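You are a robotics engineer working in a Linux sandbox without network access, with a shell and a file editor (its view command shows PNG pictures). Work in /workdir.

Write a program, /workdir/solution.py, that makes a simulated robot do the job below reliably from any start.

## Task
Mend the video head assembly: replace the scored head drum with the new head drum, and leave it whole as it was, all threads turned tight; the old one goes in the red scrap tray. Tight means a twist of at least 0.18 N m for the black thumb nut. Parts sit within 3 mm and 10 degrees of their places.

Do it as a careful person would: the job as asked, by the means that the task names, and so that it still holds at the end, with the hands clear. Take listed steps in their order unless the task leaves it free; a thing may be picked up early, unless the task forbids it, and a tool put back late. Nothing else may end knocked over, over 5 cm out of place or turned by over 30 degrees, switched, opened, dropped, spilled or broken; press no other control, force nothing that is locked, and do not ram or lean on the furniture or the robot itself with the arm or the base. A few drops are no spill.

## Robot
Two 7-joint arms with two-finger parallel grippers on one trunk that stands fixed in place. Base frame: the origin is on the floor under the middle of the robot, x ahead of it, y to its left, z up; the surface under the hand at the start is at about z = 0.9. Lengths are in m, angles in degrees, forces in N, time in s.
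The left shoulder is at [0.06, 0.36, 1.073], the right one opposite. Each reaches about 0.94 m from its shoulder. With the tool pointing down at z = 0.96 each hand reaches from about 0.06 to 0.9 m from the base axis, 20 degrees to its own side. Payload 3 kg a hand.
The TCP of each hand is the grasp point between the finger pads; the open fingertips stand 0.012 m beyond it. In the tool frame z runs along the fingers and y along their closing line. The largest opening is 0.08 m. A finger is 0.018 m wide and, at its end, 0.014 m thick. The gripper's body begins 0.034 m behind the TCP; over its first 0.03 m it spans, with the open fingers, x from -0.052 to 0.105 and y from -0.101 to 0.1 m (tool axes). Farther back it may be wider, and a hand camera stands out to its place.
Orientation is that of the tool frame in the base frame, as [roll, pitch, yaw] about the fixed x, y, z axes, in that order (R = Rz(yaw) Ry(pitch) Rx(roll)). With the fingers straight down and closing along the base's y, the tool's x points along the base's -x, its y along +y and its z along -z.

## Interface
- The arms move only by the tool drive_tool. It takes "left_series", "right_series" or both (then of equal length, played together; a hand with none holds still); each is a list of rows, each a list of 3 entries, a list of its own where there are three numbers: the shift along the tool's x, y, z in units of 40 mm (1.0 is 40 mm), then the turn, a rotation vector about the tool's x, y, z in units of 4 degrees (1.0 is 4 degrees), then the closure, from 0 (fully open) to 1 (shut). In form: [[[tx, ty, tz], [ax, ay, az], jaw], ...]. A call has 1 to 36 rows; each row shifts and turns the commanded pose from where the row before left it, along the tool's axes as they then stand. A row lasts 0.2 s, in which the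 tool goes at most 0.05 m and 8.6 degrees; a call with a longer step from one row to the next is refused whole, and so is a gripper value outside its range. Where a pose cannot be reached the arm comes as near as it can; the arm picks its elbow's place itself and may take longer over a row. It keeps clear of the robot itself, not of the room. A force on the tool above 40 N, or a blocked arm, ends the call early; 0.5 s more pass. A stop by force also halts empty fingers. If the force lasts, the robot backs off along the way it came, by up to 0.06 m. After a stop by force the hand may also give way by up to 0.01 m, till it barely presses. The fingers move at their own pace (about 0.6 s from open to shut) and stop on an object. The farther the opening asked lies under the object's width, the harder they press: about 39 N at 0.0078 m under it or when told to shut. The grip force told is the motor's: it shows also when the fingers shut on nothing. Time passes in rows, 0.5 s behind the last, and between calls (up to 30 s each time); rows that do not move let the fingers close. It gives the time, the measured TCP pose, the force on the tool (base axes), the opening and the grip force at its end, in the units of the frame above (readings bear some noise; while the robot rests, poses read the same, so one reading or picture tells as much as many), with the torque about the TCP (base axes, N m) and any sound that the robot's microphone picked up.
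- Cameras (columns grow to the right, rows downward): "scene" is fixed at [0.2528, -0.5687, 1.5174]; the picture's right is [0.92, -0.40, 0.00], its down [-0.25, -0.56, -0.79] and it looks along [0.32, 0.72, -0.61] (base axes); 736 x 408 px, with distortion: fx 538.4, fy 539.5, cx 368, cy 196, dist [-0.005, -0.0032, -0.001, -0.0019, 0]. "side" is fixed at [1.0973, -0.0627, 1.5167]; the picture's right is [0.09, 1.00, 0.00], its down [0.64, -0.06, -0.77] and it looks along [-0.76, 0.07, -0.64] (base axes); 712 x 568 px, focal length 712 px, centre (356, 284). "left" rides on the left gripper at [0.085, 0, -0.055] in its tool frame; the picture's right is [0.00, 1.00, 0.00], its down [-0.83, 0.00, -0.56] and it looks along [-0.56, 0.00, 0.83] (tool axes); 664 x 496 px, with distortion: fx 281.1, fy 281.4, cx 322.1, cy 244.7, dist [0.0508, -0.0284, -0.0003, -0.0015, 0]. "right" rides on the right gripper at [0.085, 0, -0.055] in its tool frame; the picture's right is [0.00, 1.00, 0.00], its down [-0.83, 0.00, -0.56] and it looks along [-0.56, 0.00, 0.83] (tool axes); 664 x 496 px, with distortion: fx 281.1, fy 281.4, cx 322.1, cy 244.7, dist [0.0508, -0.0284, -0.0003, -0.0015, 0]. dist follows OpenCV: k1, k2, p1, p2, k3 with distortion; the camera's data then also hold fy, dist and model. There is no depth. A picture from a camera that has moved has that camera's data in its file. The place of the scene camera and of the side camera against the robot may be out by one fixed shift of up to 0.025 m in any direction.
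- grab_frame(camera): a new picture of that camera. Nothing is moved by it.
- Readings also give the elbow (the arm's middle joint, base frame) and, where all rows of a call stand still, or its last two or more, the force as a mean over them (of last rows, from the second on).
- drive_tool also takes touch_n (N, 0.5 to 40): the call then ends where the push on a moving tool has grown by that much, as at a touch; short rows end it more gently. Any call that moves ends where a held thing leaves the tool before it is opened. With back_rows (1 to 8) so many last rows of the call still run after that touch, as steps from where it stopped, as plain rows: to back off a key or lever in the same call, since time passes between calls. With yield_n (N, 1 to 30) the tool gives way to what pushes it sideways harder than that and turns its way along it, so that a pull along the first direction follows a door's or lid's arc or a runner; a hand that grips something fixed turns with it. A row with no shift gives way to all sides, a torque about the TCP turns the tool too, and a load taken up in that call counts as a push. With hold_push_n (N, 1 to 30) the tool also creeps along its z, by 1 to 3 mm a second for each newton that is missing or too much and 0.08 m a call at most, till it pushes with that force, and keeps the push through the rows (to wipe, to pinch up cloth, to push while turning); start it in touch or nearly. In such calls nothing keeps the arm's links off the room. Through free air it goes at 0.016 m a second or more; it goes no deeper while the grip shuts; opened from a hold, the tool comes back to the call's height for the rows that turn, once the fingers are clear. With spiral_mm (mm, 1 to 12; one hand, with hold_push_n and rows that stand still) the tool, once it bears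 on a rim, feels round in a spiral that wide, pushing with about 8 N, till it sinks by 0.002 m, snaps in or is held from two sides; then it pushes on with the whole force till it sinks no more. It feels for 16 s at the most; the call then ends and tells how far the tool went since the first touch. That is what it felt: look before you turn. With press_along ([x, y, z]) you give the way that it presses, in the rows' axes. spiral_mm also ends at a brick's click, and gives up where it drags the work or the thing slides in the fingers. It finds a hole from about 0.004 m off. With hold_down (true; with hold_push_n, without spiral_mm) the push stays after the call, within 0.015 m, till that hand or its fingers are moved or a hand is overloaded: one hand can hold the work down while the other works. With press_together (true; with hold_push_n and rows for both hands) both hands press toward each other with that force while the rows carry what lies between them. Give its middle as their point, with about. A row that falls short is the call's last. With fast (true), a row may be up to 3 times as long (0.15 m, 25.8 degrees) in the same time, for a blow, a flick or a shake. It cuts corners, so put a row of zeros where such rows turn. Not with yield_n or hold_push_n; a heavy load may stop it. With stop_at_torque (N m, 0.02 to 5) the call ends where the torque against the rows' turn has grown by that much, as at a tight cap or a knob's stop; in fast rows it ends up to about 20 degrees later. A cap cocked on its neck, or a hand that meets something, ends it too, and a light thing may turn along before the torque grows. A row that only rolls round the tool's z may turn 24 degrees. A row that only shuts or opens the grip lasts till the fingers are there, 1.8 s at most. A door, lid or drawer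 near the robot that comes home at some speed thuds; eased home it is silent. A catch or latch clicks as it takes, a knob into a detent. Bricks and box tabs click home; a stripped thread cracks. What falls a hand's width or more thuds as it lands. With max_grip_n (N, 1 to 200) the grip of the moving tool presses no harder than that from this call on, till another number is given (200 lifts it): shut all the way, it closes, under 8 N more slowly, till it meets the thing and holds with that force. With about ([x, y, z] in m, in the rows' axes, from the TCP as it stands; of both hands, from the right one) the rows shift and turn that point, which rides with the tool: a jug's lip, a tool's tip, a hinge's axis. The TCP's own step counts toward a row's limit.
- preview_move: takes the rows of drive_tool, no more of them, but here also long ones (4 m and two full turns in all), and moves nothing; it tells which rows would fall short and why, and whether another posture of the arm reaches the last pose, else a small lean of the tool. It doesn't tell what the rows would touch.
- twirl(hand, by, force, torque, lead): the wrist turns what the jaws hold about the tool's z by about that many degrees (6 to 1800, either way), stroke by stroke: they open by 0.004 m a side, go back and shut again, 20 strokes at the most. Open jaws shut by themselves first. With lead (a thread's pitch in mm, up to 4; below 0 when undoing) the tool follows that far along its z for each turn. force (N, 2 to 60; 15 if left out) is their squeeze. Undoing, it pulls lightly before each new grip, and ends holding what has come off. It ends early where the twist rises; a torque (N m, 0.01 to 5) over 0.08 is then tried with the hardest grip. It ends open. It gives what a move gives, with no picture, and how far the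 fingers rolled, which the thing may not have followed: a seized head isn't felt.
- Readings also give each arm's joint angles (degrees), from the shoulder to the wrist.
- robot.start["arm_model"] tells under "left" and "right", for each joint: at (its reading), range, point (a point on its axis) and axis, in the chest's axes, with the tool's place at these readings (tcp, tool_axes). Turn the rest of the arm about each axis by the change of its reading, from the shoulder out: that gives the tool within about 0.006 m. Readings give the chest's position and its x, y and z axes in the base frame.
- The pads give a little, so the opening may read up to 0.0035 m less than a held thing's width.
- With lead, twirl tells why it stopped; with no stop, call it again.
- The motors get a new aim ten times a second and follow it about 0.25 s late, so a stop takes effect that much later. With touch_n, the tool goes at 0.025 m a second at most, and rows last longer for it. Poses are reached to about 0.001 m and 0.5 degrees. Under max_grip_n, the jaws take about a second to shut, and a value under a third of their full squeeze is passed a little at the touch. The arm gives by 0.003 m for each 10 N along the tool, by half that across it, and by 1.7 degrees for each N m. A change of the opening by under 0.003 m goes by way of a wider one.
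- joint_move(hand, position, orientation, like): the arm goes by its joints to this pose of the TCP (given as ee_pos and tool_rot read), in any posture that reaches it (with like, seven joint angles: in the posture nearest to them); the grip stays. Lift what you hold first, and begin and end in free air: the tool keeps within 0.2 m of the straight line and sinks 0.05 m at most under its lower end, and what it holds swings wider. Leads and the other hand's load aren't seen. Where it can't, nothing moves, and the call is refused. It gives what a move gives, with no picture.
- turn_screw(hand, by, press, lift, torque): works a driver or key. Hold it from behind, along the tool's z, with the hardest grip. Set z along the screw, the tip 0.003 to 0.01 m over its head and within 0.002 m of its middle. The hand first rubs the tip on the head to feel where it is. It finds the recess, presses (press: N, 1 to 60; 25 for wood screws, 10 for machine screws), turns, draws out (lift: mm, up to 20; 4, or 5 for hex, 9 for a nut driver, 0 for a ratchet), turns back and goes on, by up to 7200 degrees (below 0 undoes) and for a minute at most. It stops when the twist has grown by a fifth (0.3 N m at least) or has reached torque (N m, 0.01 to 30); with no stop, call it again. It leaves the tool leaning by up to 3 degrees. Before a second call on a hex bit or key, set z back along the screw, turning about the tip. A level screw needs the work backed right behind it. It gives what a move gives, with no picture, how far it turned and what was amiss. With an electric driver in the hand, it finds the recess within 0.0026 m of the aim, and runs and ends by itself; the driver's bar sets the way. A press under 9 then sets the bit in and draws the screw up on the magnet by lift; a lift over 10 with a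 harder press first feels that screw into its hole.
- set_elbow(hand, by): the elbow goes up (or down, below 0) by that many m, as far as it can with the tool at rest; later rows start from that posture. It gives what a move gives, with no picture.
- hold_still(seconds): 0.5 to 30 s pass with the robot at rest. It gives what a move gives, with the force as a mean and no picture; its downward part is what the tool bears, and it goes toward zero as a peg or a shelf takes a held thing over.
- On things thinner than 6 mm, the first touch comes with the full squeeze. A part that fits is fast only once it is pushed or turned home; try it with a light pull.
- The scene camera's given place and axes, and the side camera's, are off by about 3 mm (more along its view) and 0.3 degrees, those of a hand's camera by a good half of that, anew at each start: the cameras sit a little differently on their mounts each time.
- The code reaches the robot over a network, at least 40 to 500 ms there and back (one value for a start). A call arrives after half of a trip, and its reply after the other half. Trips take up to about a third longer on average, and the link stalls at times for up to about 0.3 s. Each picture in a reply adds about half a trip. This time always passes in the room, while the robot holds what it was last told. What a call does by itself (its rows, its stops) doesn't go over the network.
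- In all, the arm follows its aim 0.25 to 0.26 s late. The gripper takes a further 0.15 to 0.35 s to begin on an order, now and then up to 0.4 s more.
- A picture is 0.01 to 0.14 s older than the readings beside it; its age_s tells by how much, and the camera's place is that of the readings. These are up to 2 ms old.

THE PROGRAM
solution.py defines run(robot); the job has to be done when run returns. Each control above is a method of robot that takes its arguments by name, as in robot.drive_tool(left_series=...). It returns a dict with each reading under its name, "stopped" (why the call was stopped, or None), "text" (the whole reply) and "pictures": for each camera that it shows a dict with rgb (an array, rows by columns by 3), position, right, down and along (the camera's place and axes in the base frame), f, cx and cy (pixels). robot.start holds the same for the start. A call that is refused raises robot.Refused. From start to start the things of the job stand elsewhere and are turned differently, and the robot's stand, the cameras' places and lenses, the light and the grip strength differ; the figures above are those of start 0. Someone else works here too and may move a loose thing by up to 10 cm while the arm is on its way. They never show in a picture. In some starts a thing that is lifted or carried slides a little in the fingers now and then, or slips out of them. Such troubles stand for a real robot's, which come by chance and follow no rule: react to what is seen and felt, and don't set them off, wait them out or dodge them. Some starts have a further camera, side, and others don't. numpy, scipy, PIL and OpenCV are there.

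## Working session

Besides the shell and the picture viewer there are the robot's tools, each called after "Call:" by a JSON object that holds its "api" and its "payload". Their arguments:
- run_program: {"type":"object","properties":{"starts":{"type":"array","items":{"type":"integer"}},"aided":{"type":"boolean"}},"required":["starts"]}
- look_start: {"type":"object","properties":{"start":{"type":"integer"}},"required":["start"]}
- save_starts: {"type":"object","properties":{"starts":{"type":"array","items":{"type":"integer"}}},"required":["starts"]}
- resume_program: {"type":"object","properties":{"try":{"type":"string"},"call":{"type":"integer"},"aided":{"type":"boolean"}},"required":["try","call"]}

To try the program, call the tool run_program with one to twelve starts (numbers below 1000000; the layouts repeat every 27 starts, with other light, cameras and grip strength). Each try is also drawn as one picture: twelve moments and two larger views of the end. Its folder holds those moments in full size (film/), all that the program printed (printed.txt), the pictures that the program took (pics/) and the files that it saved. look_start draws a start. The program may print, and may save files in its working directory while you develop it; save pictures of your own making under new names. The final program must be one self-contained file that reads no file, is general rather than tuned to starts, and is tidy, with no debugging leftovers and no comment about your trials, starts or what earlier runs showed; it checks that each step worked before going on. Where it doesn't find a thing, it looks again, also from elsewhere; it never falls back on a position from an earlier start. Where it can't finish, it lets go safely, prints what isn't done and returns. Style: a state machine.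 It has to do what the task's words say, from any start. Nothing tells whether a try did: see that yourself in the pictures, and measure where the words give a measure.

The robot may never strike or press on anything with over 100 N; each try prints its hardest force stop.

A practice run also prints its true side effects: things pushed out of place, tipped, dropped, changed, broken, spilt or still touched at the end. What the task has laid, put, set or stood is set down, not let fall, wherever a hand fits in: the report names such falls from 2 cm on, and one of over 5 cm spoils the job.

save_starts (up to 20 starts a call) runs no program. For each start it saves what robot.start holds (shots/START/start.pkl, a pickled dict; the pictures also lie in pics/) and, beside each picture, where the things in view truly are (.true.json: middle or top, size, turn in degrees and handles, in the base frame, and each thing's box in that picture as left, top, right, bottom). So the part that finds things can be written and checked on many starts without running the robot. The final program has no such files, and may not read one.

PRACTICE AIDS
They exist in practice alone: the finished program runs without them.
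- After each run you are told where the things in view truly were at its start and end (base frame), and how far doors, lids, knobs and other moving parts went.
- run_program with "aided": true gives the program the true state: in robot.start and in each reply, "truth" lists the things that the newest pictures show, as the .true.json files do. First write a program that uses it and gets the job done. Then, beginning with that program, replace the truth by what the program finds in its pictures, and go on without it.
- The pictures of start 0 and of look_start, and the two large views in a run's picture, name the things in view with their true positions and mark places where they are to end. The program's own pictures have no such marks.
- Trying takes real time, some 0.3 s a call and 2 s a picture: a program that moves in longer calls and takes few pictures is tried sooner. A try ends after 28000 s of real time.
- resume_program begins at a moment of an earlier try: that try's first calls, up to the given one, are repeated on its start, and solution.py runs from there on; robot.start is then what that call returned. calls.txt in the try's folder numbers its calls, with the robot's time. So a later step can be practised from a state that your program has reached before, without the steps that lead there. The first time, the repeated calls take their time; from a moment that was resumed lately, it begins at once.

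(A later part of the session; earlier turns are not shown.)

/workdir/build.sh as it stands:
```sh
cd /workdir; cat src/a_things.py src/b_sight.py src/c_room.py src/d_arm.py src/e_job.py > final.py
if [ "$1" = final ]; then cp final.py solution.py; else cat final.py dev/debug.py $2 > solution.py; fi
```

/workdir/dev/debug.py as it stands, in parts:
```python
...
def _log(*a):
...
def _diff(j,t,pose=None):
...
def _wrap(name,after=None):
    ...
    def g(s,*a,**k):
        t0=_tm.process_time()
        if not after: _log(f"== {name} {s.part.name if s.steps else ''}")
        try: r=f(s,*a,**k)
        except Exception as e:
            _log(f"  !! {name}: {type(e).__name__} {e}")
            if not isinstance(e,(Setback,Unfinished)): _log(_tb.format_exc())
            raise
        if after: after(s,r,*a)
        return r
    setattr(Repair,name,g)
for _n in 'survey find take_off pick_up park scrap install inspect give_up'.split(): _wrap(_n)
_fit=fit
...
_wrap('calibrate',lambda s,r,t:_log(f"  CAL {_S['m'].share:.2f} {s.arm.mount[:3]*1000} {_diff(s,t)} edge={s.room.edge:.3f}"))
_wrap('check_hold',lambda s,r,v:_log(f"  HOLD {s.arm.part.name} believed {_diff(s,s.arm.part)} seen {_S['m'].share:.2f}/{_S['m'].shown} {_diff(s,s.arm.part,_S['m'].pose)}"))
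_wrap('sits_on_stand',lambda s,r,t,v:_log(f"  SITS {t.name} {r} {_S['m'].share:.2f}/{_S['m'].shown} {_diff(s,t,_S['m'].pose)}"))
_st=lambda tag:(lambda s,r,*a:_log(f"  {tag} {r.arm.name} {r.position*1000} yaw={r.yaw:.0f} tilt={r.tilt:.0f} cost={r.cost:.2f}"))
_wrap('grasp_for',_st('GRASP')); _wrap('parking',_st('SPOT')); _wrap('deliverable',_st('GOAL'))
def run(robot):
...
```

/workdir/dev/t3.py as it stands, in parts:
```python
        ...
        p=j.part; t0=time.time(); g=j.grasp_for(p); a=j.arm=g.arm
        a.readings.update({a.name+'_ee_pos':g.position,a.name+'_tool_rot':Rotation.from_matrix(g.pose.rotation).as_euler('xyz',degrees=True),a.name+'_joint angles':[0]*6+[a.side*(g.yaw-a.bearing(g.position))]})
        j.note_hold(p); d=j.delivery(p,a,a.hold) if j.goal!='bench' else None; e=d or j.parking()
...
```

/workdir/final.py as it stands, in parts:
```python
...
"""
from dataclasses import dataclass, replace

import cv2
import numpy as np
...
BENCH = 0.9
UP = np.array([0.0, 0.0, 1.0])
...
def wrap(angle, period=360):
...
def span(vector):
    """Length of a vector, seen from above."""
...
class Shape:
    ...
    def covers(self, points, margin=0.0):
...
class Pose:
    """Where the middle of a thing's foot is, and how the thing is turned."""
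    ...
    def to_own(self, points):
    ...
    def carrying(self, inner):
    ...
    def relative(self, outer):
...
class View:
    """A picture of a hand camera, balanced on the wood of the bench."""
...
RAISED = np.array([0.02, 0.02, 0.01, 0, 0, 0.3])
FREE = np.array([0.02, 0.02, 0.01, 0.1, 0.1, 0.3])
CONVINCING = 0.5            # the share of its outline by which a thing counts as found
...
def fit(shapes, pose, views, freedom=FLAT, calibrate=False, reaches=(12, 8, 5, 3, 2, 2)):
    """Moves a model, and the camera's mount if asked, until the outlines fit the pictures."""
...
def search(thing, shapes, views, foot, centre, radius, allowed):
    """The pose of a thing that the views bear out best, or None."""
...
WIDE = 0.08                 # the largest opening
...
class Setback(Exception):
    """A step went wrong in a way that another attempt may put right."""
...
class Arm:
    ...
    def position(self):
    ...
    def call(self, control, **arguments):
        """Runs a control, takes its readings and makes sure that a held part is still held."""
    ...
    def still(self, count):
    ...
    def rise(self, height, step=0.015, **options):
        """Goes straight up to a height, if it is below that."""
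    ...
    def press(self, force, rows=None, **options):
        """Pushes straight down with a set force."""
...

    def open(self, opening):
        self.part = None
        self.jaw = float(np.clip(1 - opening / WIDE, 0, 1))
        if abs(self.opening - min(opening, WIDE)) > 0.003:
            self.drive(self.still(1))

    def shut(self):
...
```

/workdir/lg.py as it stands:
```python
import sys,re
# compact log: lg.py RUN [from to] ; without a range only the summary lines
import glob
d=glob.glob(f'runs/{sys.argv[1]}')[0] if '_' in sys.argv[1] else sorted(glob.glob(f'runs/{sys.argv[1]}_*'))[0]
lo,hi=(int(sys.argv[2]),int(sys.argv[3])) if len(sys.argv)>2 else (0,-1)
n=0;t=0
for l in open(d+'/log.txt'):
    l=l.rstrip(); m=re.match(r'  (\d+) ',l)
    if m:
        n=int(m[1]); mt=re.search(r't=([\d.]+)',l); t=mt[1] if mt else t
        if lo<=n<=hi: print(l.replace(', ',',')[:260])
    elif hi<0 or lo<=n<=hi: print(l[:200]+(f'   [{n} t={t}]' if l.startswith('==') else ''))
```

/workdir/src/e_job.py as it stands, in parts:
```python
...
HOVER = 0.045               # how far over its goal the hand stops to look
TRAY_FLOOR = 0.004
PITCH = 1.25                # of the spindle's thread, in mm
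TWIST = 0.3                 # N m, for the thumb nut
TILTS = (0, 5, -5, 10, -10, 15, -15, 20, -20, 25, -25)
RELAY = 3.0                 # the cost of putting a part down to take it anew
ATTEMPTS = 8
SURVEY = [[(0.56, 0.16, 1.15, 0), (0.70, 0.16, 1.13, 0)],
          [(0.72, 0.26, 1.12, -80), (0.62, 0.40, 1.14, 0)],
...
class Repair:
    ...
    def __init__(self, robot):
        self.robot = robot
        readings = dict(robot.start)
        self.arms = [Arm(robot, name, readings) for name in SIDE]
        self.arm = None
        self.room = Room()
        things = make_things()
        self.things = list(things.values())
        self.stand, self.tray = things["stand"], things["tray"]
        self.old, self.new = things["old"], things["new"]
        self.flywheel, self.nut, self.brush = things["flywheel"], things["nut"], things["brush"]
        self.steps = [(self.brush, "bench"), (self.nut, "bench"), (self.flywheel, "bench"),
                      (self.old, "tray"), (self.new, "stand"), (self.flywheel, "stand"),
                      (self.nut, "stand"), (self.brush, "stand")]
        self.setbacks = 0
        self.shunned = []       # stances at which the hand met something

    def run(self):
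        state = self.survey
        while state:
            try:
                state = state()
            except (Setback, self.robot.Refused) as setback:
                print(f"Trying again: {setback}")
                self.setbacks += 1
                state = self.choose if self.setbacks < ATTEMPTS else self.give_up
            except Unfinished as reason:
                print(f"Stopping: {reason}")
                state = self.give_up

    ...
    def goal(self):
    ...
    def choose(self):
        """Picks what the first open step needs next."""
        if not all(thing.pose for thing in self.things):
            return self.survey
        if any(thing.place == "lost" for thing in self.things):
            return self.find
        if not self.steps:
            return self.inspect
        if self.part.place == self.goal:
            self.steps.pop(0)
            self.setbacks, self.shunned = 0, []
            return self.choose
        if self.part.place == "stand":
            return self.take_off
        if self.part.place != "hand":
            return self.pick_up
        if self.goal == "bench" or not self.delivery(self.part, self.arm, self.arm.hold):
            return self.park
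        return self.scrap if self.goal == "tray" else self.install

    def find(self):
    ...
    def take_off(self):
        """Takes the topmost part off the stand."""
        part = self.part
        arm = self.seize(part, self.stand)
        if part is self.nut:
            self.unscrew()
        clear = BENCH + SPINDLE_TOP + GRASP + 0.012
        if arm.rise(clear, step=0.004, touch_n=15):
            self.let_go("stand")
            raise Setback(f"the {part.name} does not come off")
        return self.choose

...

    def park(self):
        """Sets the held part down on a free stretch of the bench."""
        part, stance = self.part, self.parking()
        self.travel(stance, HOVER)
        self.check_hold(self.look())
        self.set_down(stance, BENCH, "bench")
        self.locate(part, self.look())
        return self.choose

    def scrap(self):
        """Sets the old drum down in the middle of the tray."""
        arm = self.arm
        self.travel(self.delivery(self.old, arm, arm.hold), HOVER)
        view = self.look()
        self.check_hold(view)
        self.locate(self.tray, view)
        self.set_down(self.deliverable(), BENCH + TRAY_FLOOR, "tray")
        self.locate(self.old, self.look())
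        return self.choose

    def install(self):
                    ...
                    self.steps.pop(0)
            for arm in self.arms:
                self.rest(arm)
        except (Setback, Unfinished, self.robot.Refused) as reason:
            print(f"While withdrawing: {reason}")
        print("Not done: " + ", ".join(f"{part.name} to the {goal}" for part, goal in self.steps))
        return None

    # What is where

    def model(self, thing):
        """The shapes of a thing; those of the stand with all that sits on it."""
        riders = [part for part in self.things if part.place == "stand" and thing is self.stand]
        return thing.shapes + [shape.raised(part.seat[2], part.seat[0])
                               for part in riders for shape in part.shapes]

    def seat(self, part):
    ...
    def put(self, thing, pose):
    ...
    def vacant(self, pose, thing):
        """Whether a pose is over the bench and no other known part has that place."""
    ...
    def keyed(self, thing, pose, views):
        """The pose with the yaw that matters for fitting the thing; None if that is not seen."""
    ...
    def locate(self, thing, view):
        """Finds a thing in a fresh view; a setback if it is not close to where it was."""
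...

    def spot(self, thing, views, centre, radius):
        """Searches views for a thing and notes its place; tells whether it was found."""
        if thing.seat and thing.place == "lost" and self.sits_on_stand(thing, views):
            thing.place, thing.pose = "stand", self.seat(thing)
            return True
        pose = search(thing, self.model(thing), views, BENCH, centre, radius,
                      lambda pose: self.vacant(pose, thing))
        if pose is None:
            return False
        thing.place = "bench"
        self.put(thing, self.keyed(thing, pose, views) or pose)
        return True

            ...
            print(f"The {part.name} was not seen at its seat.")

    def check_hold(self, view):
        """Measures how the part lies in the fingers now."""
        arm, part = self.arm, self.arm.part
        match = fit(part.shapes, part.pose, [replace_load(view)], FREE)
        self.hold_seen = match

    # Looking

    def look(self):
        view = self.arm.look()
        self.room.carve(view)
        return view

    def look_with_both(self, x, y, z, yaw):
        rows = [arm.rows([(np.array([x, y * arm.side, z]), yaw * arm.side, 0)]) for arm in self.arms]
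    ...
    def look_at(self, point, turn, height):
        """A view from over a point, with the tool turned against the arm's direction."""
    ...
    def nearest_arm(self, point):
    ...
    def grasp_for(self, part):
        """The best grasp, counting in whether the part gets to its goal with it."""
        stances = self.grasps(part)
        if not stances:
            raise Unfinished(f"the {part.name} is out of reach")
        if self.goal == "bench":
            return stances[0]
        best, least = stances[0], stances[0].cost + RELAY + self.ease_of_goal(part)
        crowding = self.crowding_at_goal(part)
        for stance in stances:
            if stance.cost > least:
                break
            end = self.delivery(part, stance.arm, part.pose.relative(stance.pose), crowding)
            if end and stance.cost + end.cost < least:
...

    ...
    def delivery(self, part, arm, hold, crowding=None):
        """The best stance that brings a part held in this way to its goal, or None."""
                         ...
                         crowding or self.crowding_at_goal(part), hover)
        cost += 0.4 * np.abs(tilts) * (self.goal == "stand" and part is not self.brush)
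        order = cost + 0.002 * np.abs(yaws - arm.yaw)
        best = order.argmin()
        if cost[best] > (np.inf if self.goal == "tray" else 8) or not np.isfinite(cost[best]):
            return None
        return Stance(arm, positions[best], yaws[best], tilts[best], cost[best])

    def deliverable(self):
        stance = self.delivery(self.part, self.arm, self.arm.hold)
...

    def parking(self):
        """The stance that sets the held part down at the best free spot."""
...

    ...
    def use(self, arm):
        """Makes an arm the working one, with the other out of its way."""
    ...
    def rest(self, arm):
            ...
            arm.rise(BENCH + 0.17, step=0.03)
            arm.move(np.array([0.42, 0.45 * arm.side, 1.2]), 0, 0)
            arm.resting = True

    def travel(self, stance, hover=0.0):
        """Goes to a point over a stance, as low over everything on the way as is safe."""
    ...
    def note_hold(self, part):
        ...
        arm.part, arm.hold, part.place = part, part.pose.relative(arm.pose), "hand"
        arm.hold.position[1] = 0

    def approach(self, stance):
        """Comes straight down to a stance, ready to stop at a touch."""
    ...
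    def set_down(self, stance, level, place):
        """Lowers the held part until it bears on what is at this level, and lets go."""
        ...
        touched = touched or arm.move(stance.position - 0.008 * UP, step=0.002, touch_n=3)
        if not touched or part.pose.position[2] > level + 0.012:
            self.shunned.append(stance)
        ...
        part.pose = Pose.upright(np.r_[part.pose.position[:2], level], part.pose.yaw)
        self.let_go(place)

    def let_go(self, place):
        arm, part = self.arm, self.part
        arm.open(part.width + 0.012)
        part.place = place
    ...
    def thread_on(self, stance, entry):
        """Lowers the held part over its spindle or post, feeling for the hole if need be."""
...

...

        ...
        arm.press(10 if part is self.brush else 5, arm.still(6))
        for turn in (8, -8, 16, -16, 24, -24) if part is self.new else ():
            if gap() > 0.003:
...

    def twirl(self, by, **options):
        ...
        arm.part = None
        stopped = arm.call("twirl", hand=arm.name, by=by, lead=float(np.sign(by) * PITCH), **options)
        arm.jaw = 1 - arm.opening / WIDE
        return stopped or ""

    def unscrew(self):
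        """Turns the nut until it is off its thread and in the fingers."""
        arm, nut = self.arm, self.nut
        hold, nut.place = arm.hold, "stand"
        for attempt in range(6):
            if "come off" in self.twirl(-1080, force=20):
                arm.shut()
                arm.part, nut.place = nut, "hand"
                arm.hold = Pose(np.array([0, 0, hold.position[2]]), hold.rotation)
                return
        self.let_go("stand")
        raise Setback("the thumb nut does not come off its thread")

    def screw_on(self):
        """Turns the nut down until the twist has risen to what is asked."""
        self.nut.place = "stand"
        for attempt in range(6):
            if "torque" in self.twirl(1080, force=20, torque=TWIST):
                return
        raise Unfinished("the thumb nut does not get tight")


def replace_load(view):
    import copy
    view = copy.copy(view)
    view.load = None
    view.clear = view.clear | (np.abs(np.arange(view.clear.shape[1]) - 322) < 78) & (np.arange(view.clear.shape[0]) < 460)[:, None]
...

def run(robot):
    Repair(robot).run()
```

View /workdir/v/a.png

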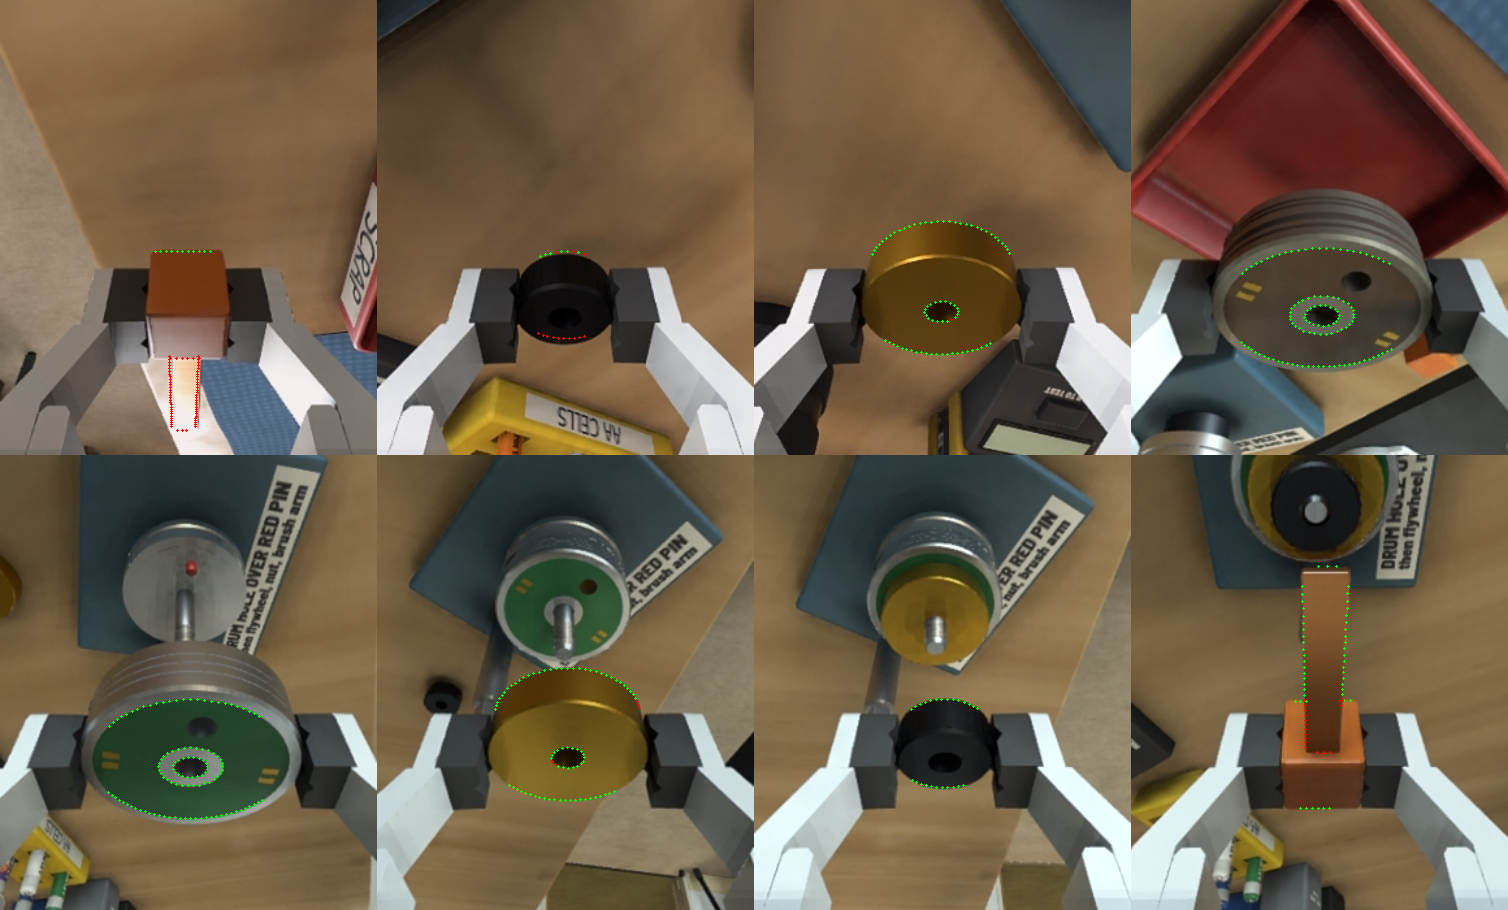

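```bash
cd /workdir; python3 - <<'E'
p='src/e_job.py'; s=open(p).read()
def rep(a,b):
    global s
    assert s.count(a)==1,(s.count(a),a)
    s=s.replace(a,b)
def between(a,b,new):
    global s
    i=s.index(a); j=s.index(b,i); s=s[:i]+new+s[j:]
rep('''ATTEMPTS = 8
''','''ATTEMPTS = 8                # for one step; four times as many for the whole job
''')
rep('''        self.setbacks = 0
        self.shunned = []       # stances at which the hand met something
''','''        self.setbacks = 0       # in the present step
        self.spare = 4 * ATTEMPTS
        self.misfits = 0        # with the present grasp
        self.shunned = []       # stances at which the hand met something
        self.refitted = []      # parts that were taken off again as they looked wrong
''')
rep('''                self.setbacks += 1
                state = self.choose if self.setbacks < ATTEMPTS else self.give_up
''','''                self.setbacks, self.spare = self.setbacks + 1, self.spare - 1
                state = self.choose if self.setbacks < ATTEMPTS and self.spare else self.give_up
''')
rep('''        if self.goal == "bench" or not self.delivery(self.part, self.arm, self.arm.hold):
            return self.park
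        return self.scrap if self.goal == "tray" else self.install
''','''        if self.goal == "bench":
            return self.park
        if self.misfits > 1 or not self.delivery(self.part, self.arm, self.arm.hold):
            return self.regrasp
        return self.scrap if self.goal == "tray" else self.install
''')
between('    def park(self):','    def scrap(self):','''    def park(self):
        """Sets the held part down on a free stretch of the bench."""
        part, stance = self.arm.part, self.parking()
        self.travel(stance, HOVER)
        if self.has_slid(self.look()):
            stance = self.parking()
            self.travel(stance, HOVER)
        self.set_down(stance, BENCH, "bench")
        self.locate(part, self.look())
        return self.choose

    def regrasp(self):
        """Sets down a part that cannot get to its goal as it is held."""
        self.park()
        raise Setback(f"the {self.part.name} needs another grasp")

''')
rep('''        view = self.look()
        self.check_hold(view)
        self.locate(self.tray, view)
        self.set_down(self.deliverable(), BENCH + TRAY_FLOOR, "tray")
        self.locate(self.old, self.look())
        return self.choose
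''','''        self.set_down(self.aim(self.tray), BENCH + TRAY_FLOOR, "tray")
        self.locate(self.old, self.look())
        return self.choose
''')
between('''        view = self.look()
        self.check_hold(view)
        self.locate(self.stand, view)''','    # What is where','''        stance = self.aim(self.stand)
        try:
            self.thread_on(stance, entry)
        except Setback:
            self.misfits += 1
            if arm.part:
                arm.rise(stance.position[2] + entry + 0.012, step=0.004)
            raise
        fast = part is not self.nut or self.screw_on(stance)
        self.let_go("stand")
        if not fast:
            self.steps.insert(0, (part, "bench"))
            raise Setback("the thumb nut does not turn home")
        return self.confirm

    def confirm(self):
        """Checks by sight that the part sits at its place, and has it refitted once if not."""
        part = self.part
        views = [self.look()]
        self.locate(self.stand, views[0])
        for turn in (-90, 90):
            if not self.sits_on_stand(part, views[-1]):
                views.append(self.look_at(self.stand.pose.position, turn, BENCH + 0.145))
        if self.sits_on_stand(part, views[-1]):
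            return self.choose
        if part in self.refitted:
            print(f"The {part.name} was felt to be at its seat, but could not be seen there.")
            return self.choose
        self.refitted.append(part)
        self.steps.insert(0, (part, "bench"))
        raise Setback(f"the {part.name} does not look seated")

    def inspect(self):
        """Makes sure that the old drum still lies in the tray, and takes the hands away."""
        self.use(self.nearest_arm(self.tray.pose.position)).open(WIDE)
        view = self.look_at(self.tray.pose.position, 0, BENCH + 0.14)
        self.locate(self.tray, view)
        self.locate(self.old, view)
        if self.level_at(self.old.pose.position)[0] != "tray":
            self.old.place = "bench"
            self.steps.append((self.old, "tray"))
            raise Setback("the scored drum is not in the tray")
        self.rest(self.arm)
        print("Done: the new drum is in, the nut is tight and the scored drum lies in the tray.")
        return None

    def give_up(self):
        """Puts down what is held, takes the hands away and tells what is left to do."""
        self.steps.insert(0, (None, "bench"))
        for _ in range(3):
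            try:
                if self.arm and self.arm.part:
                    self.park()
                for arm in self.arms:
                    self.rest(arm)
                break
            except (Setback, Unfinished, self.robot.Refused) as reason:
                print(f"While withdrawing: {reason}")
        left = [f"{part.name} to the {goal}" for part, goal in self.steps[1:]]
        print("Not done: " + (", ".join(left) or "the last check"))
        return None

''')
between('    def spot(self','    # Looking','''    def level_at(self, point):
        """Whether a point is over the tray or the bench, and the height of what bears there."""
        if self.tray.pose and self.tray.shapes[0].covers(self.tray.pose.to_own(point)):
            return "tray", BENCH + TRAY_FLOOR
        return "bench", BENCH

    def spot(self, thing, views, centre, radius):
        """Searches views for a thing and notes its place; tells whether it was found."""
        if thing.seat and thing.place == "lost" and self.sits_on_stand(thing, views[-1]):
            thing.place, thing.pose = "stand", self.seat(thing)
            return True
        pose = search(thing, self.model(thing), views, BENCH, centre, radius,
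                      lambda pose: self.vacant(pose, thing))
        if pose is None:
            return False
        thing.place, level = self.level_at(pose.position) if thing.seat else ("bench", BENCH)
        if level > BENCH:
            pose = fit(thing.shapes, Pose(np.r_[pose.position[:2], level], pose.rotation), views).pose
        self.put(thing, self.keyed(thing, pose, views) or pose)
        return True

    def sits_on_stand(self, part, view):
        seat = self.seat(part)
        match = fit(part.shapes, seat, [view], RAISED)
        return (match.share > CONVINCING
                and np.linalg.norm(match.pose.position - seat.position) < 0.003
                and (part is not self.brush or abs(wrap(match.pose.yaw - seat.yaw)) < 6))

    def has_slid(self, view):
        """Measures how the part lies in the fingers, and takes note if that has changed."""
        arm, part = self.arm, self.arm.part
        between = [View(view.picture, arm.mount, arm.opening + 0.014)]
        best = fit(part.shapes, part.pose, between, FREE)
        for x, z, lean in SLIDES if best.share < 0.8 else ():
            slide = Pose(np.array([x, 0, z]), Rotation.from_euler("y", lean, degrees=True).as_matrix())
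            match = fit(part.shapes, arm.pose.carrying(slide.carrying(arm.hold)), between, FREE)
            best = match if match.found > 1.2 * best.found else best
        seen = best.pose.relative(arm.pose)
        change = seen.relative(arm.hold)
        if best.share < 0.7 or (np.linalg.norm(change.position) < 0.0025 and change.lean < 4):
            return False
        arm.hold, part.pose = seen, best.pose
        return True

    def aim(self, landmark):
        """The stance for delivering the held part, from a fresh view of it and its goal."""
        view = self.look()
        self.has_slid(view)
        self.locate(landmark, view)
        stance = self.delivery(self.part, self.arm, self.arm.hold)
        if not stance or np.hypot(stance.yaw - self.arm.yaw, 2 * (stance.tilt - self.arm.tilt)) > 25:
            raise Setback(f"the {self.part.name} needs another approach")
        return stance

''')
between('    def deliverable(self):','    def parking(self):','')
rep('''RELAY = 3.0 ''','''SLIDES = list(product((0, -0.006, 0.006), (0, 0.005), (0, -12, 12, -24, 24)))[1:]
RELAY = 3.0 ''')
rep('''        cost += 0.4 * np.abs(tilts) * (self.goal == "stand" and part is not self.brush)
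''','''        cost += 0.4 * np.abs(tilts) * (self.goal == "stand" and part is not self.brush)
        if part is self.flywheel:
            cost += 0.5 * (np.abs(wrap(headings - self.stand.pose.yaw)) > 1)
        if part is self.nut and (abs(tilts[0]) > 3 or span(hold.position) > 0.002):
            return None
''')
rep("np.array([0.42, 0.45 * arm.side, 1.2]), 0, 0)","np.array([0.42, 0.48 * arm.side, 1.09]), 0, 0)")
rep('''        arm.hold.position[1] = 0
''','''        arm.hold.position[1] = 0
        self.misfits = 0
''')
rep("part.pose.position[2] > level + 0.012:","part.pose.position[2] > level + 0.006 + 0.002 * self.setbacks:")
rep('''        self.let_go(place)

    def let_go(self, place):
        arm, part = self.arm, self.part
''','''        self.let_go(place)

    def let_go(self, place):
        arm, part = self.arm, self.arm.part or self.part
''')
between('''        if part is self.nut:
            arm.press(4, arm.still(5))''','''        for turn in (8, -8''','''        arm.sink(10 if part is self.brush else 6)
        if part is self.nut:
            return
''')
between('    def unscrew(self):','def run(robot):','''    def unscrew(self):
        """Turns the nut until it is off its thread and in the fingers."""
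        arm, nut = self.arm, self.nut
        hold, nut.place = arm.hold, "stand"
        for _ in range(4):
            if "come off" in self.twirl(-1080):
                arm.shut()
                arm.hold = Pose(hold.position * UP, hold.rotation)
                arm.part, nut.place = nut, "hand"
                return
        self.let_go("stand")
        raise Setback("the thumb nut does not come off its thread")

    def screw_on(self, stance):
        """Turns the nut down; tells whether the twist rose as asked with the nut at its seat."""
        self.nut.place = "stand"
        for _ in range(5):
            gap = self.arm.position[2] - stance.position[2]
            if gap < -0.002:
                break
            if "torque" in self.twirl(min(1080, (gap + 0.0028) / PITCH * 360e3), torque=TWIST):
                return self.arm.position[2] - stance.position[2] < 0.0025
        return False


''')
rep('''        stopped = arm.call("twirl", hand=arm.name, by=by, lead=float(np.sign(by) * PITCH), **options)
''','''        stopped = arm.call("twirl", hand=arm.name, by=float(by), lead=float(np.sign(by) * PITCH),
                           force=min(20 + 10 * self.setbacks, 40), **options)
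''')
open(p,'w').write(s)

p='src/d_arm.py'; s=open(p).read()
rep('''    def open(self, opening):''','''    def sink(self, force):
        """Pushes down until the tool goes no deeper."""
        for _ in range(6):
            height = self.position[2]
            self.press(force)
            if height - self.position[2] < 0.0007:
                return

    def open(self, opening):''')
open(p,'w').write(s)
p='src/a_things.py'; s=open(p).read()
rep('''from dataclasses import dataclass, replace
''','''from dataclasses import dataclass, replace
from itertools import product
''')
open(p,'w').write(s)

p='dev/debug.py'; s=open(p).read()
rep("park scrap install inspect give_up","park regrasp scrap install confirm inspect give_up")
rep("s.part.name if s.steps else ''","s.part.name if s.steps and s.part else ''")
between("_wrap('check_hold'","_wrap('sits_on","""_wrap('has_slid',lambda s,r,v:_log(f"  HOLD {r} {s.arm.part.name} believed {_diff(s,s.arm.part)} last {_S['m'].share:.2f}/{_S['m'].shown} {_diff(s,s.arm.part,_S['m'].pose)}"))
""")
rep("'deliverable'","'aim'")
rep("l[:140]","l[:200]")
open(p,'w').write(s)
E
sh build.sh; python3 -m pyflakes final.py 2>&1 | head; python3 -c "import ast;ast.parse(open('solution.py').read())"; sed -i 's/from_matrix(g.pose.rotation)/from_matrix(g.pose.rotation)/' dev/t3.py; python3 dev/t3.py | grep -E "survey|flywheel|brush" | head -12
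```

```text
python3.13: No module named pyflakes
1 survey 9.9 edge 0.5800000000000003
   brush arm    left yaw -103 tilt 0 cost 1.44 -> bench [668.  240.  915.5] yaw -103 cost 0.49  0.2s
   flywheel     left yaw -93 tilt 0 cost 0.86 -> bench [668.  400.  915.5] yaw -93 cost 0.93  0.2s
   flywheel     left yaw 57 tilt 0 cost 0.06 -> stand [766.3 108.3 981.5] yaw 57 cost 0.92  0.6s
   brush arm    left yaw -103 tilt 0 cost 0.32 -> stand [777.7 159.  996.5] yaw -103 cost 0.44  0.1s
4 survey 8.5 edge 0.6200000000000003
   brush arm    left yaw -83 tilt 0 cost 1.44 -> bench [796.  224.  915.5] yaw -83 cost 0.53  0.2s
   flywheel     left yaw -93 tilt 0 cost 0.88 -> bench [764.  320.  915.5] yaw -93 cost 0.79  0.3s
   flywheel     left yaw -103 tilt 0 cost 0.06 -> stand [742.6  60.4 981.5] yaw -103 cost 0.88  0.7s
   brush arm    left yaw -83 tilt 0 cost 0.04 -> stand [736.7 112.1 996.5] yaw -83 cost 0.44  0.1s
6 survey 9.3 edge 0.5760000000000003
   brush arm    right yaw 97 tilt 5 cost 4.22 -> bench [668.   64.  915.5] yaw 97 cost 1.05  0.1s
```

Call:
{"api": "run_program", "payload": {"starts": [4,5,6,24], "aided": true}}

```text
start 4: the program ran to its end; ended at 844 s after 306 calls; force stops 0; side effects: none; picture: runs/016_start4/film.png
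truly, at the start (base frame, m): video head stand middle [0.743, 0.063, 0.946], turned -84.0 degrees; new head drum middle [0.865, 0.064, 0.908], turned -138.0 degrees; brass flywheel disc middle [0.744, 0.06, 0.972], turned -84.0 degrees; black thumb nut middle [0.744, 0.06, 0.985], turned -84.0 degrees; orange brush arm middle [0.741, 0.088, 0.991], turned -84.0 degrees; scored head drum middle [0.744, 0.06, 0.958], turned -84.0 degrees; red scrap tray top [0.788, -0.108, 0.904], turned -96.0 degrees; red scrap tray middle [0.788, -0.108, 0.912], turned -96.0 degrees; lens cloth middle [0.773, -0.322, 0.9]
truly, at the end (base frame, m): video head stand middle [0.743, 0.063, 0.946], turned -83.0 degrees; new head drum middle [0.743, 0.061, 0.958], turned -83.0 degrees; brass flywheel disc middle [0.743, 0.06, 0.972], turned -83.0 degrees; black thumb nut middle [0.743, 0.06, 0.985], turned -128.0 degrees; orange brush arm middle [0.797, 0.207, 0.91], turned -83.0 degrees; scored head drum middle [0.789, -0.109, 0.912], turned -91.0 degrees; red scrap tray top [0.788, -0.108, 0.904], turned -96.0 degrees; lens cloth middle [0.773, -0.322, 0.9]
truly, parts that move: cell tester test key slides from 0 (shut) to 2 (open) mm: -0 at the start, -0 to -0 on the way, -0 at the end; media drawer slides from 0 (shut) to 360 (open) mm: 0 at the start, 0 to 0 on the way, 0 at the end; tape drawer slides from 0 (shut) to 360 (open) mm: 0 at the start, 0 to 0 on the way, 0 at the end
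Trying again: the scored drum needs another grasp
Trying again: the new drum needs another grasp
Trying again: the brush arm is not where it was
Trying again: the brush arm is not where it was
Trying again: the brush arm does not go down to its seat
Trying again: the brush arm does not go down to its seat
Trying again: the brush arm needs another grasp
Trying again: the brush arm does not go down to its seat
Trying again: the brush arm does not go down to its seat
Trying again: the brush arm needs another grasp
Not done: brush arm to the stand

start 5: the program ran to its end; ended at 852 s after 212 calls; force stops 0; side effects: none; picture: runs/016_start5/film.png
truly, at the start (base frame, m): video head stand middle [0.679, 0.196, 0.946], turned -94.0 degrees; new head drum middle [0.671, -0.009, 0.908], turned 36.0 degrees; brass flywheel disc middle [0.679, 0.193, 0.972], turned -94.0 degrees; black thumb nut middle [0.679, 0.193, 0.985], turned -94.0 degrees; orange brush arm middle [0.681, 0.221, 0.991], turned -94.0 degrees; scored head drum middle [0.679, 0.193, 0.958], turned -94.0 degrees; red scrap tray top [0.79, -0.059, 0.904], turned 70.0 degrees; lens cloth middle [0.723, -0.272, 0.9]; red scrap tray middle [0.79, -0.059, 0.912], turned 70.0 degrees; cleaning sponge middle [0.93, -0.2, 0.914], turned -90.0 degrees; polarising filter middle [0.92, -0.08, 0.903], turned 0.0 degrees; lens cap middle [0.95, 0.03, 0.984], turned 0.0 degrees; camera lens middle [0.95, 0.03, 0.937], turned 0.0 degrees; tape drawer middle [0.779, -0.3, 0.775], slid to 0.0 (shut 0.0, open 0.36)
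truly, at the end (base frame, m): video head stand middle [0.679, 0.196, 0.946], turned -96.0 degrees; new head drum middle [0.679, 0.193, 0.958], turned -96.0 degrees; brass flywheel disc middle [0.679, 0.192, 0.972], turned -96.0 degrees; black thumb nut middle [0.679, 0.193, 0.985], turned 55.0 degrees; orange brush arm middle [0.681, 0.221, 0.991], turned -97.0 degrees; scored head drum middle [0.793, -0.063, 0.912], turned 165.0 degrees; red scrap tray top [0.79, -0.059, 0.904], turned 70.0 degrees; lens cloth middle [0.723, -0.272, 0.9]
truly, parts that move: tape drawer slides from 0 (shut) to 360 (open) mm: 0 at the start, 0 to 0 on the way, 0 at the end; cell tester test key slides from 0 (shut) to 2 (open) mm: -0 at the start, -0 to -0 on the way, -0 at the end; media drawer slides from 0 (shut) to 360 (open) mm: 0 at the start, 0 to 0 on the way, 0 at the end; parcel scale tare button slides from 0 (shut) to 2 (open) mm: -0 at the start, -0 to -0 on the way, -0 at the end
Trying again: the scored drum needs another grasp
Trying again: the brush arm is not where it was
Done: the new drum is in, the nut is tight and the scored drum lies in the tray.

start 6: the program ran to its end; ended at 1405 s after 304 calls; force stops 0; side effects: none; picture: runs/016_start6/film.png
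truly, at the start (base frame, m): video head stand middle [0.783, -0.065, 0.946], turned -83.0 degrees; new head drum middle [0.646, -0.039, 0.908], turned 177.0 degrees; brass flywheel disc middle [0.783, -0.067, 0.972], turned -83.0 degrees; black thumb nut middle [0.783, -0.067, 0.985], turned -83.0 degrees; orange brush arm middle [0.78, -0.039, 0.991], turned -83.0 degrees; scored head drum middle [0.783, -0.067, 0.958], turned -83.0 degrees; red scrap tray top [0.727, -0.243, 0.904], turned -89.0 degrees; rechargeable cell middle [0.913, 0.24, 0.93], turned -90.0 degrees; rechargeable cell middle [0.913, 0.19, 0.93], turned -90.0 degrees; rechargeable cell middle [0.913, 0.14, 0.93], turned -90.0 degrees; camera battery middle [0.92, 0.33, 0.936], turned -90.0 degrees; rechargeable cell middle [0.947, 0.24, 0.93], turned -90.0 degrees; rechargeable cell middle [0.947, 0.19, 0.93], turned -90.0 degrees; cell block middle [0.93, 0.19, 0.912], turned -90.0 degrees; camera battery middle [0.92, 0.4, 0.936], turned -90.0 degrees; red scrap tray middle [0.727, -0.243, 0.912], turned -89.0 degrees
truly, at the end (base frame, m): video head stand middle [0.781, -0.064, 0.946], turned -82.0 degrees; new head drum middle [0.781, -0.067, 0.958], turned -88.0 degrees; brass flywheel disc middle [0.781, -0.067, 0.972], turned -83.0 degrees; black thumb nut middle [0.781, -0.067, 0.985], turned -152.0 degrees; orange brush arm middle [0.67, 0.004, 0.91], turned -95.0 degrees; scored head drum middle [0.725, -0.244, 0.912], turned -94.0 degrees; red scrap tray top [0.727, -0.243, 0.904], turned -89.0 degrees; lens cloth middle [0.723, -0.422, 0.9]; red scrap tray middle [0.727, -0.243, 0.912], turned -89.0 degrees
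truly, parts that move: media drawer slides from 0 (shut) to 360 (open) mm: 0 at the start, 0 to 0 on the way, 0 at the end; cell tester test key slides from 0 (shut) to 2 (open) mm: -0 at the start, -0 to -0 on the way, -0 at the end; tape drawer slides from 0 (shut) to 360 (open) mm: 0 at the start, 0 to 0 on the way, 0 at the end; parcel scale tare button slides from 0 (shut) to 2 (open) mm: -0 at the start, -0 to -0 on the way, -0 at the end
Trying again: the brush arm does not come to rest there
Trying again: the brush arm does not come to rest there
Trying again: the thumb nut does not turn home
Trying again: the brush arm needs another approach
Trying again: the brush arm does not look seated
Trying again: the fingers did not close on the brush arm
Trying again: the fingers did not close on the brush arm
Trying again: the fingers did not close on the brush arm
Trying again: the fingers did not close on the brush arm
Trying again: the fingers did not close on the brush arm
Trying again: the fingers did not close on the brush arm
Not done: brush arm to the bench, brush arm to the stand

start 24: the program ran to its end; ended at 794 s after 230 calls; force stops 0; side effects: none; picture: runs/016_start24/film.png
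truly, at the start (base frame, m): video head stand middle [0.756, -0.128, 0.946], turned -106.0 degrees; new head drum middle [0.733, 0.099, 0.908], turned -7.0 degrees; brass flywheel disc middle [0.755, -0.131, 0.972], turned -106.0 degrees; black thumb nut middle [0.755, -0.131, 0.985], turned -106.0 degrees; orange brush arm middle [0.763, -0.104, 0.991], turned -106.0 degrees; scored head drum middle [0.755, -0.131, 0.958], turned -106.0 degrees; red scrap tray top [0.752, -0.298, 0.904], turned -62.0 degrees; red scrap tray middle [0.752, -0.298, 0.912], turned -62.0 degrees; rechargeable cell middle [0.963, 0.14, 0.93], turned -90.0 degrees; rechargeable cell middle [0.963, 0.19, 0.93], turned -90.0 degrees; rechargeable cell middle [0.963, 0.09, 0.93], turned -90.0 degrees; camera battery middle [0.97, 0.28, 0.936], turned -90.0 degrees; cell block middle [0.98, 0.14, 0.912], turned -90.0 degrees; rechargeable cell middle [0.997, 0.14, 0.93], turned -90.0 degrees; rechargeable cell middle [0.997, 0.19, 0.93], turned -90.0 degrees; media drawer middle [0.829, 0.13, 0.775], slid to 0.0 (shut 0.0, open 0.36)
truly, at the end (base frame, m): video head stand middle [0.756, -0.129, 0.946], turned -107.0 degrees; new head drum middle [0.755, -0.132, 0.958], turned -108.0 degrees; brass flywheel disc middle [0.755, -0.132, 0.972], turned -108.0 degrees; black thumb nut middle [0.755, -0.132, 0.985], turned -119.0 degrees; orange brush arm middle [0.763, -0.104, 0.991], turned -108.0 degrees; scored head drum middle [0.753, -0.298, 0.912], turned -86.0 degrees; red scrap tray top [0.752, -0.298, 0.904], turned -62.0 degrees; lens cloth middle [0.773, -0.472, 0.9]; red scrap tray middle [0.752, -0.298, 0.912], turned -62.0 degrees
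truly, parts that move: media drawer slides from 0 (shut) to 360 (open) mm: 0 at the start, 0 to 0 on the way, 0 at the end; cell tester test key slides from 0 (shut) to 2 (open) mm: -0 at the start, -0 to -0 on the way, -0 at the end; parcel scale tare button slides from 0 (shut) to 2 (open) mm: -0 at the start, -0 to -0 on the way, -0 at the end; tape drawer slides from 0 (shut) to 360 (open) mm: 0 at the start, 0 to 0 on the way, 0 at the end
Trying again: the brush arm does not come to rest there
Trying again: the new drum needs another grasp
Done: the new drum is in, the nut is tight and the scored drum lies in the tray.
```

```bash
cd /workdir; python3 lg.py 016_start4 | awk '/pick_up brush/{f=1} f' | head -50 | cut -c1-190; python3 lg.py 016_start4 | grep -E "brush|SPOT|CAL" | head -9 | cut -c1-190
```

```text
== pick_up brush arm   [213 t=707.0]
  GRASP left [794.3 227.6 915.5] yaw=-83 tilt=0 cost=0.06
  LOC brush arm 0.89/105 err=[-0.1  0.6  0. ] yaw=1.1 lean=0.0/0
  !! locate: Setback the brush arm is not where it was
  !! pick_up: Setback the brush arm is not where it was
== find brush arm   [219 t=715.5]
  SITS brush arm False 0.00/37 err=[ -59.8 -115.7   81. ] yaw=0.3 lean=0.0/0
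== pick_up brush arm   [222 t=720.2]
  GRASP left [794.7 226.9 915.5] yaw=-84 tilt=0 cost=0.15
  LOC brush arm 0.92/105 err=[-0.2 -0.6  0. ] yaw=1.1 lean=0.0/0
  !! locate: Setback the brush arm is not where it was
  !! pick_up: Setback the brush arm is not where it was
== find brush arm   [229 t=733.9]
  SITS brush arm False 0.00/50 err=[ -59.8 -115.7   81. ] yaw=0.3 lean=0.0/0
== pick_up brush arm   [232 t=738.1]
  GRASP left [795.  226.5 915.5] yaw=-84 tilt=0 cost=0.15
  LOC brush arm 1.00/105 err=[-0.3 -0.   0. ] yaw=0.8 lean=0.0/0
  LOC brush arm 0.52/105 err=[-0.   0.1  0. ] yaw=1.5 lean=0.0/0
== install brush arm   [241 t=754.3]
  HOLD True brush arm believed err=[ 0.7 -5.2 -3. ] yaw=-0.5 lean=2.1/1 last 0.31/83 err=[-5.7 15.4 -9.5] yaw=-13.8 lean=24.2/1
  LOC stand 0.98/491 err=[-0.9 -0.1  0. ] yaw=-0.4 lean=0.0/0
  GOAL left [ 735.5  116.3 1000.7] yaw=-83 tilt=-2 cost=0.51
  !! install: Setback the brush arm does not go down to its seat
== install brush arm   [250 t=767.5]
  HOLD False brush arm believed err=[ 0.2 -5.1 -3.1] yaw=-0.2 lean=0.7/2 last 0.73/55 err=[ -0.5  13.6 -13.1] yaw=8.5 lean=31.9/2
  LOC stand 0.98/442 err=[-0.7  0.3  0. ] yaw=-0.4 lean=0.0/0
  GOAL left [ 735.7  116.7 1000.7] yaw=-83 tilt=-2 cost=0.51
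  !! install: Setback the brush arm does not go down to its seat
== regrasp brush arm   [259 t=779.4]
== park brush arm   [259 t=779.4]
  SPOT left [795.  228.8 919.7] yaw=-82 tilt=-2 cost=0.71
  HOLD False brush arm believed err=[ 0.9 -5.8 -3.5] yaw=-0.3 lean=0.9/3 last 0.00/82 err=[ -0.8   6.6 -18.9] yaw=-0.4 lean=24.1/3
  LOC brush arm 0.94/105 err=[-0.1 -0.4  0. ] yaw=1.7 lean=0.0/0
  !! regrasp: Setback the brush arm needs another grasp
== pick_up brush arm   [267 t=790.9]
  GRASP left [793.3 229.8 915.5] yaw=-81 tilt=0 cost=0.00
  LOC brush arm 0.78/105 err=[-0.3 -0.4  0. ] yaw=0.6 lean=0.0/0
  LOC brush arm 0.51/105 err=[ 0.1 -0.   0. ] yaw=1.9 lean=0.0/0
== install brush arm   [279 t=804.1]
  HOLD True brush arm believed err=[ 0.9 -5.  -2.9] yaw=-0.5 lean=2.7/0 last 0.61/51 err=[ -3.2  17.9 -10.3] yaw=-8.7 lean=30.7/0
  LOC stand 0.97/478 err=[-0.8 -0.1  0. ] yaw=-0.4 lean=0.0/0
  GOAL left [ 735.3  117.  1000.4] yaw=-83 tilt=-3 cost=0.66
  !! install: Setback the brush arm does not go down to its seat
== install brush arm   [288 t=817.1]
  HOLD False brush arm believed err=[ 0.2 -5.6 -3.3] yaw=-0.6 lean=0.9/2 last 0.00/86 err=[ -1.3   6.8 -19.1] yaw=-0.6 lean=23.8/2
  LOC stand 0.99/425 err=[-0.6 -0.4  0. ] yaw=-0.4 lean=0.0/0
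  GOAL left [ 735.5  116.8 1000.4] yaw=-83 tilt=-3 cost=0.64
  !! install: Setback the brush arm does not go down to its seat
== regrasp brush arm   [295 t=827.2]
== park brush arm   [295 t=827.2]
== survey brush arm   [0 t=0]
== take_off brush arm   [6 t=5.9]
  CAL 0.87 [-0.1  2.2  0.5] err=[-0.2 -0.5  0. ] yaw=0.5 lean=0.0/0 edge=0.620
== park brush arm   [22 t=43.6]
  SPOT left [796.  223.9 915.9] yaw=-83 tilt=-0 cost=0.55
  HOLD True brush arm believed err=[ 1.2 -4.4 -6.4] yaw=-0.4 lean=2.9/1 last 0.00/79 err=[ -1.  10. -15.] yaw=-0.4 lean=23.7/1
  SPOT left [795.1 228.6 919.8] yaw=-83 tilt=3 cost=0.81
  LOC brush arm 0.86/105 err=[-0.7  0.2  0. ] yaw=0.2 lean=0.0/0
  SPOT left [700.  240.1 915. ] yaw=62 tilt=-0 cost=0.65
```

```bash
cd /workdir; python3 lg.py 016_start6 | grep -vE "LOC (stand|new|fly|scr|thumb)" | cut -c1-170 | awk '/== take_off (thumb nut|fly|scored)/{s=1} /== install thumb/{s=0} !s' | head -60; grep -B1 "HOLD.*brush" runs/016_*/log.txt | grep look | awk '{print $1,$2}' | tr '\n' ' '
```

```text
== survey brush arm   [0 t=0]
== take_off brush arm   [6 t=7.1]
  GRASP right [774.6 -16.2 996.5] yaw=97 tilt=5 cost=4.22
  CAL 0.92 [-0.2  0.5  1.7] err=[-0.9  0.6  0. ] yaw=-0.0 lean=0.0/0 edge=0.576
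  GRASP right [776.2 -15.8 996.5] yaw=97 tilt=5 cost=3.33
== park brush arm   [21 t=48.8]
  SPOT right [668.1  63.6 915.6] yaw=97 tilt=5 cost=1.08
  HOLD True brush arm believed err=[-4.5  5.7  4.3] yaw=-9.8 lean=26.6/0 last 0.00/52 err=[ 0.6 -5.9  3.9] yaw=-0.0 lean=24.0/0
  SPOT right [661.   58.9 918.3] yaw=36 tilt=32 cost=3.98
  !! park: Setback the brush arm does not come to rest there
== park brush arm   [28 t=62.5]
  SPOT right [659.4  63.1 918.3] yaw=6 tilt=32 cost=3.86
  HOLD False brush arm believed err=[3.  4.7 6.6] yaw=-8.8 lean=0.9/27 last 0.00/84 err=[-1.5  4.2  5.9] yaw=-9.5 lean=23.8/27
  !! park: Setback the brush arm does not come to rest there
== park brush arm   [32 t=70.1]
  SPOT right [660.1  67.5 918.3] yaw=-24 tilt=32 cost=3.86
  HOLD False brush arm believed err=[5.1 1.4 6.3] yaw=-8.9 lean=1.2/27 last 0.00/85 err=[0.9 3.2 5.6] yaw=-9.7 lean=23.5/27
  LOC brush arm 0.70/103 err=[-0.3  0.7  0. ] yaw=0.7 lean=0.0/0
== install thumb nut   [148 t=453.8]
  HOLD False thumb nut believed err=[-0.2  1.   1.1] yaw=170.3 lean=0.1/0 last 0.92/52 err=[-0.6  1.1 -0.4] yaw=170.2 lean=1.4/0
  GOAL right [781.8 -67.  993.1] yaw=107 tilt=-0 cost=2.03
  !! install: Setback the thumb nut does not turn home
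== install thumb nut   [198 t=1053.8]
  HOLD False thumb nut believed err=[0.5 1.5 0.1] yaw=-160.1 lean=0.1/0 last 0.92/52 err=[ 0.3  1.  -0.9] yaw=-160.1 lean=1.0/0
  GOAL right [782.  -67.5 993.2] yaw=87 tilt=-0 cost=2.08
== confirm thumb nut   [211 t=1242.7]
  SITS thumb nut True 0.98/52 err=[ 0.4  0.1 -0.9] yaw=69.9 lean=0.0/0
  SITS thumb nut True 0.98/52 err=[ 0.4  0.1 -0.9] yaw=69.9 lean=0.0/0
  SITS thumb nut True 0.98/52 err=[ 0.4  0.1 -0.9] yaw=69.9 lean=0.0/0
== pick_up brush arm   [212 t=1242.7]
  GRASP right [666.8  71.5 915.5] yaw=-20 tilt=5 cost=0.59
  LOC brush arm 0.73/103 err=[-0.2  0.4  0. ] yaw=0.8 lean=0.0/0
  LOC brush arm 0.55/103 err=[-0.2  0.6  0. ] yaw=0.5 lean=0.0/0
== install brush arm   [223 t=1260.1]
  HOLD True brush arm believed err=[5.9 5.2 5.7] yaw=-2.6 lean=27.3/1 last 0.32/94 err=[-2.9 -3.2  7. ] yaw=5.3 lean=27.4/1
  !! aim: Setback the brush arm needs another approach
  !! install: Setback the brush arm needs another approach
== install brush arm   [225 t=1264.2]
  HOLD True brush arm believed err=[ 4.  -7.5  6.5] yaw=-1.5 lean=3.2/27 last 0.00/65 err=[ 7.1 -1.4  5.6] yaw=-2.3 lean=24.5/27
  GOAL right [771.6 -14.4 998.8] yaw=98 tilt=33 cost=3.65
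== confirm brush arm   [236 t=1290.9]
  SITS brush arm False 0.00/102 err=[108.3 -43.   81. ] yaw=11.8 lean=0.0/90
  SITS brush arm False 0.00/103 err=[108.3 -43.   81. ] yaw=11.8 lean=0.0/90
  SITS brush arm False 0.00/105 err=[108.3 -43.   81. ] yaw=11.8 lean=0.0/90
  !! confirm: Setback the brush arm does not look seated
== take_off brush arm   [242 t=1301.1]
  GRASP right [775.5 -15.6 996.5] yaw=97 tilt=5 cost=3.65
  !! take_off: Setback the fingers did not close on the brush arm
== take_off brush arm   [251 t=1321.0]
  GRASP right [775.5 -15.7 996.5] yaw=97 tilt=5 cost=3.29
  !! take_off: Setback the fingers did not close on the brush arm
== take_off brush arm   [262 t=1337.9]
  GRASP right [775.5 -15.7 996.5] yaw=97 tilt=5 cost=3.29
  !! take_off: Setback the fingers did not close on the brush arm
== take_off brush arm   [270 t=1351.3]
  GRASP right [775.1 -15.7 996.5] yaw=97 tilt=5 cost=3.27
  !! take_off: Setback the fingers did not close on the brush arm
== take_off brush arm   [281 t=1368.3]
  GRASP right [774.7 -15.4 996.5] yaw=97 tilt=5 cost=3.32
  !! take_off: Setback the fingers did not close on the brush arm
runs/016_start24/log.txt- 27 runs/016_start24/log.txt- 35 runs/016_start24/log.txt- 214 runs/016_start4/log.txt- 25 runs/016_start4/log.txt- 243 runs/016_start4/log.txt- 253 runs/016_start4/log.txt- 262 runs/016_start4/log.txt- 281 runs/016_start4/log.txt- 291 runs/016_start4/log.txt- 298 runs/016_start5/log.txt- 24 runs/016_start5/log.txt- 197 runs/016_start6/log.txt- 24 runs/016_start6/log.txt- 30 runs/016_start6/log.txt- 34 runs/016_start6/log.txt- 225 runs/016_start6/log.txt- 227 
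```

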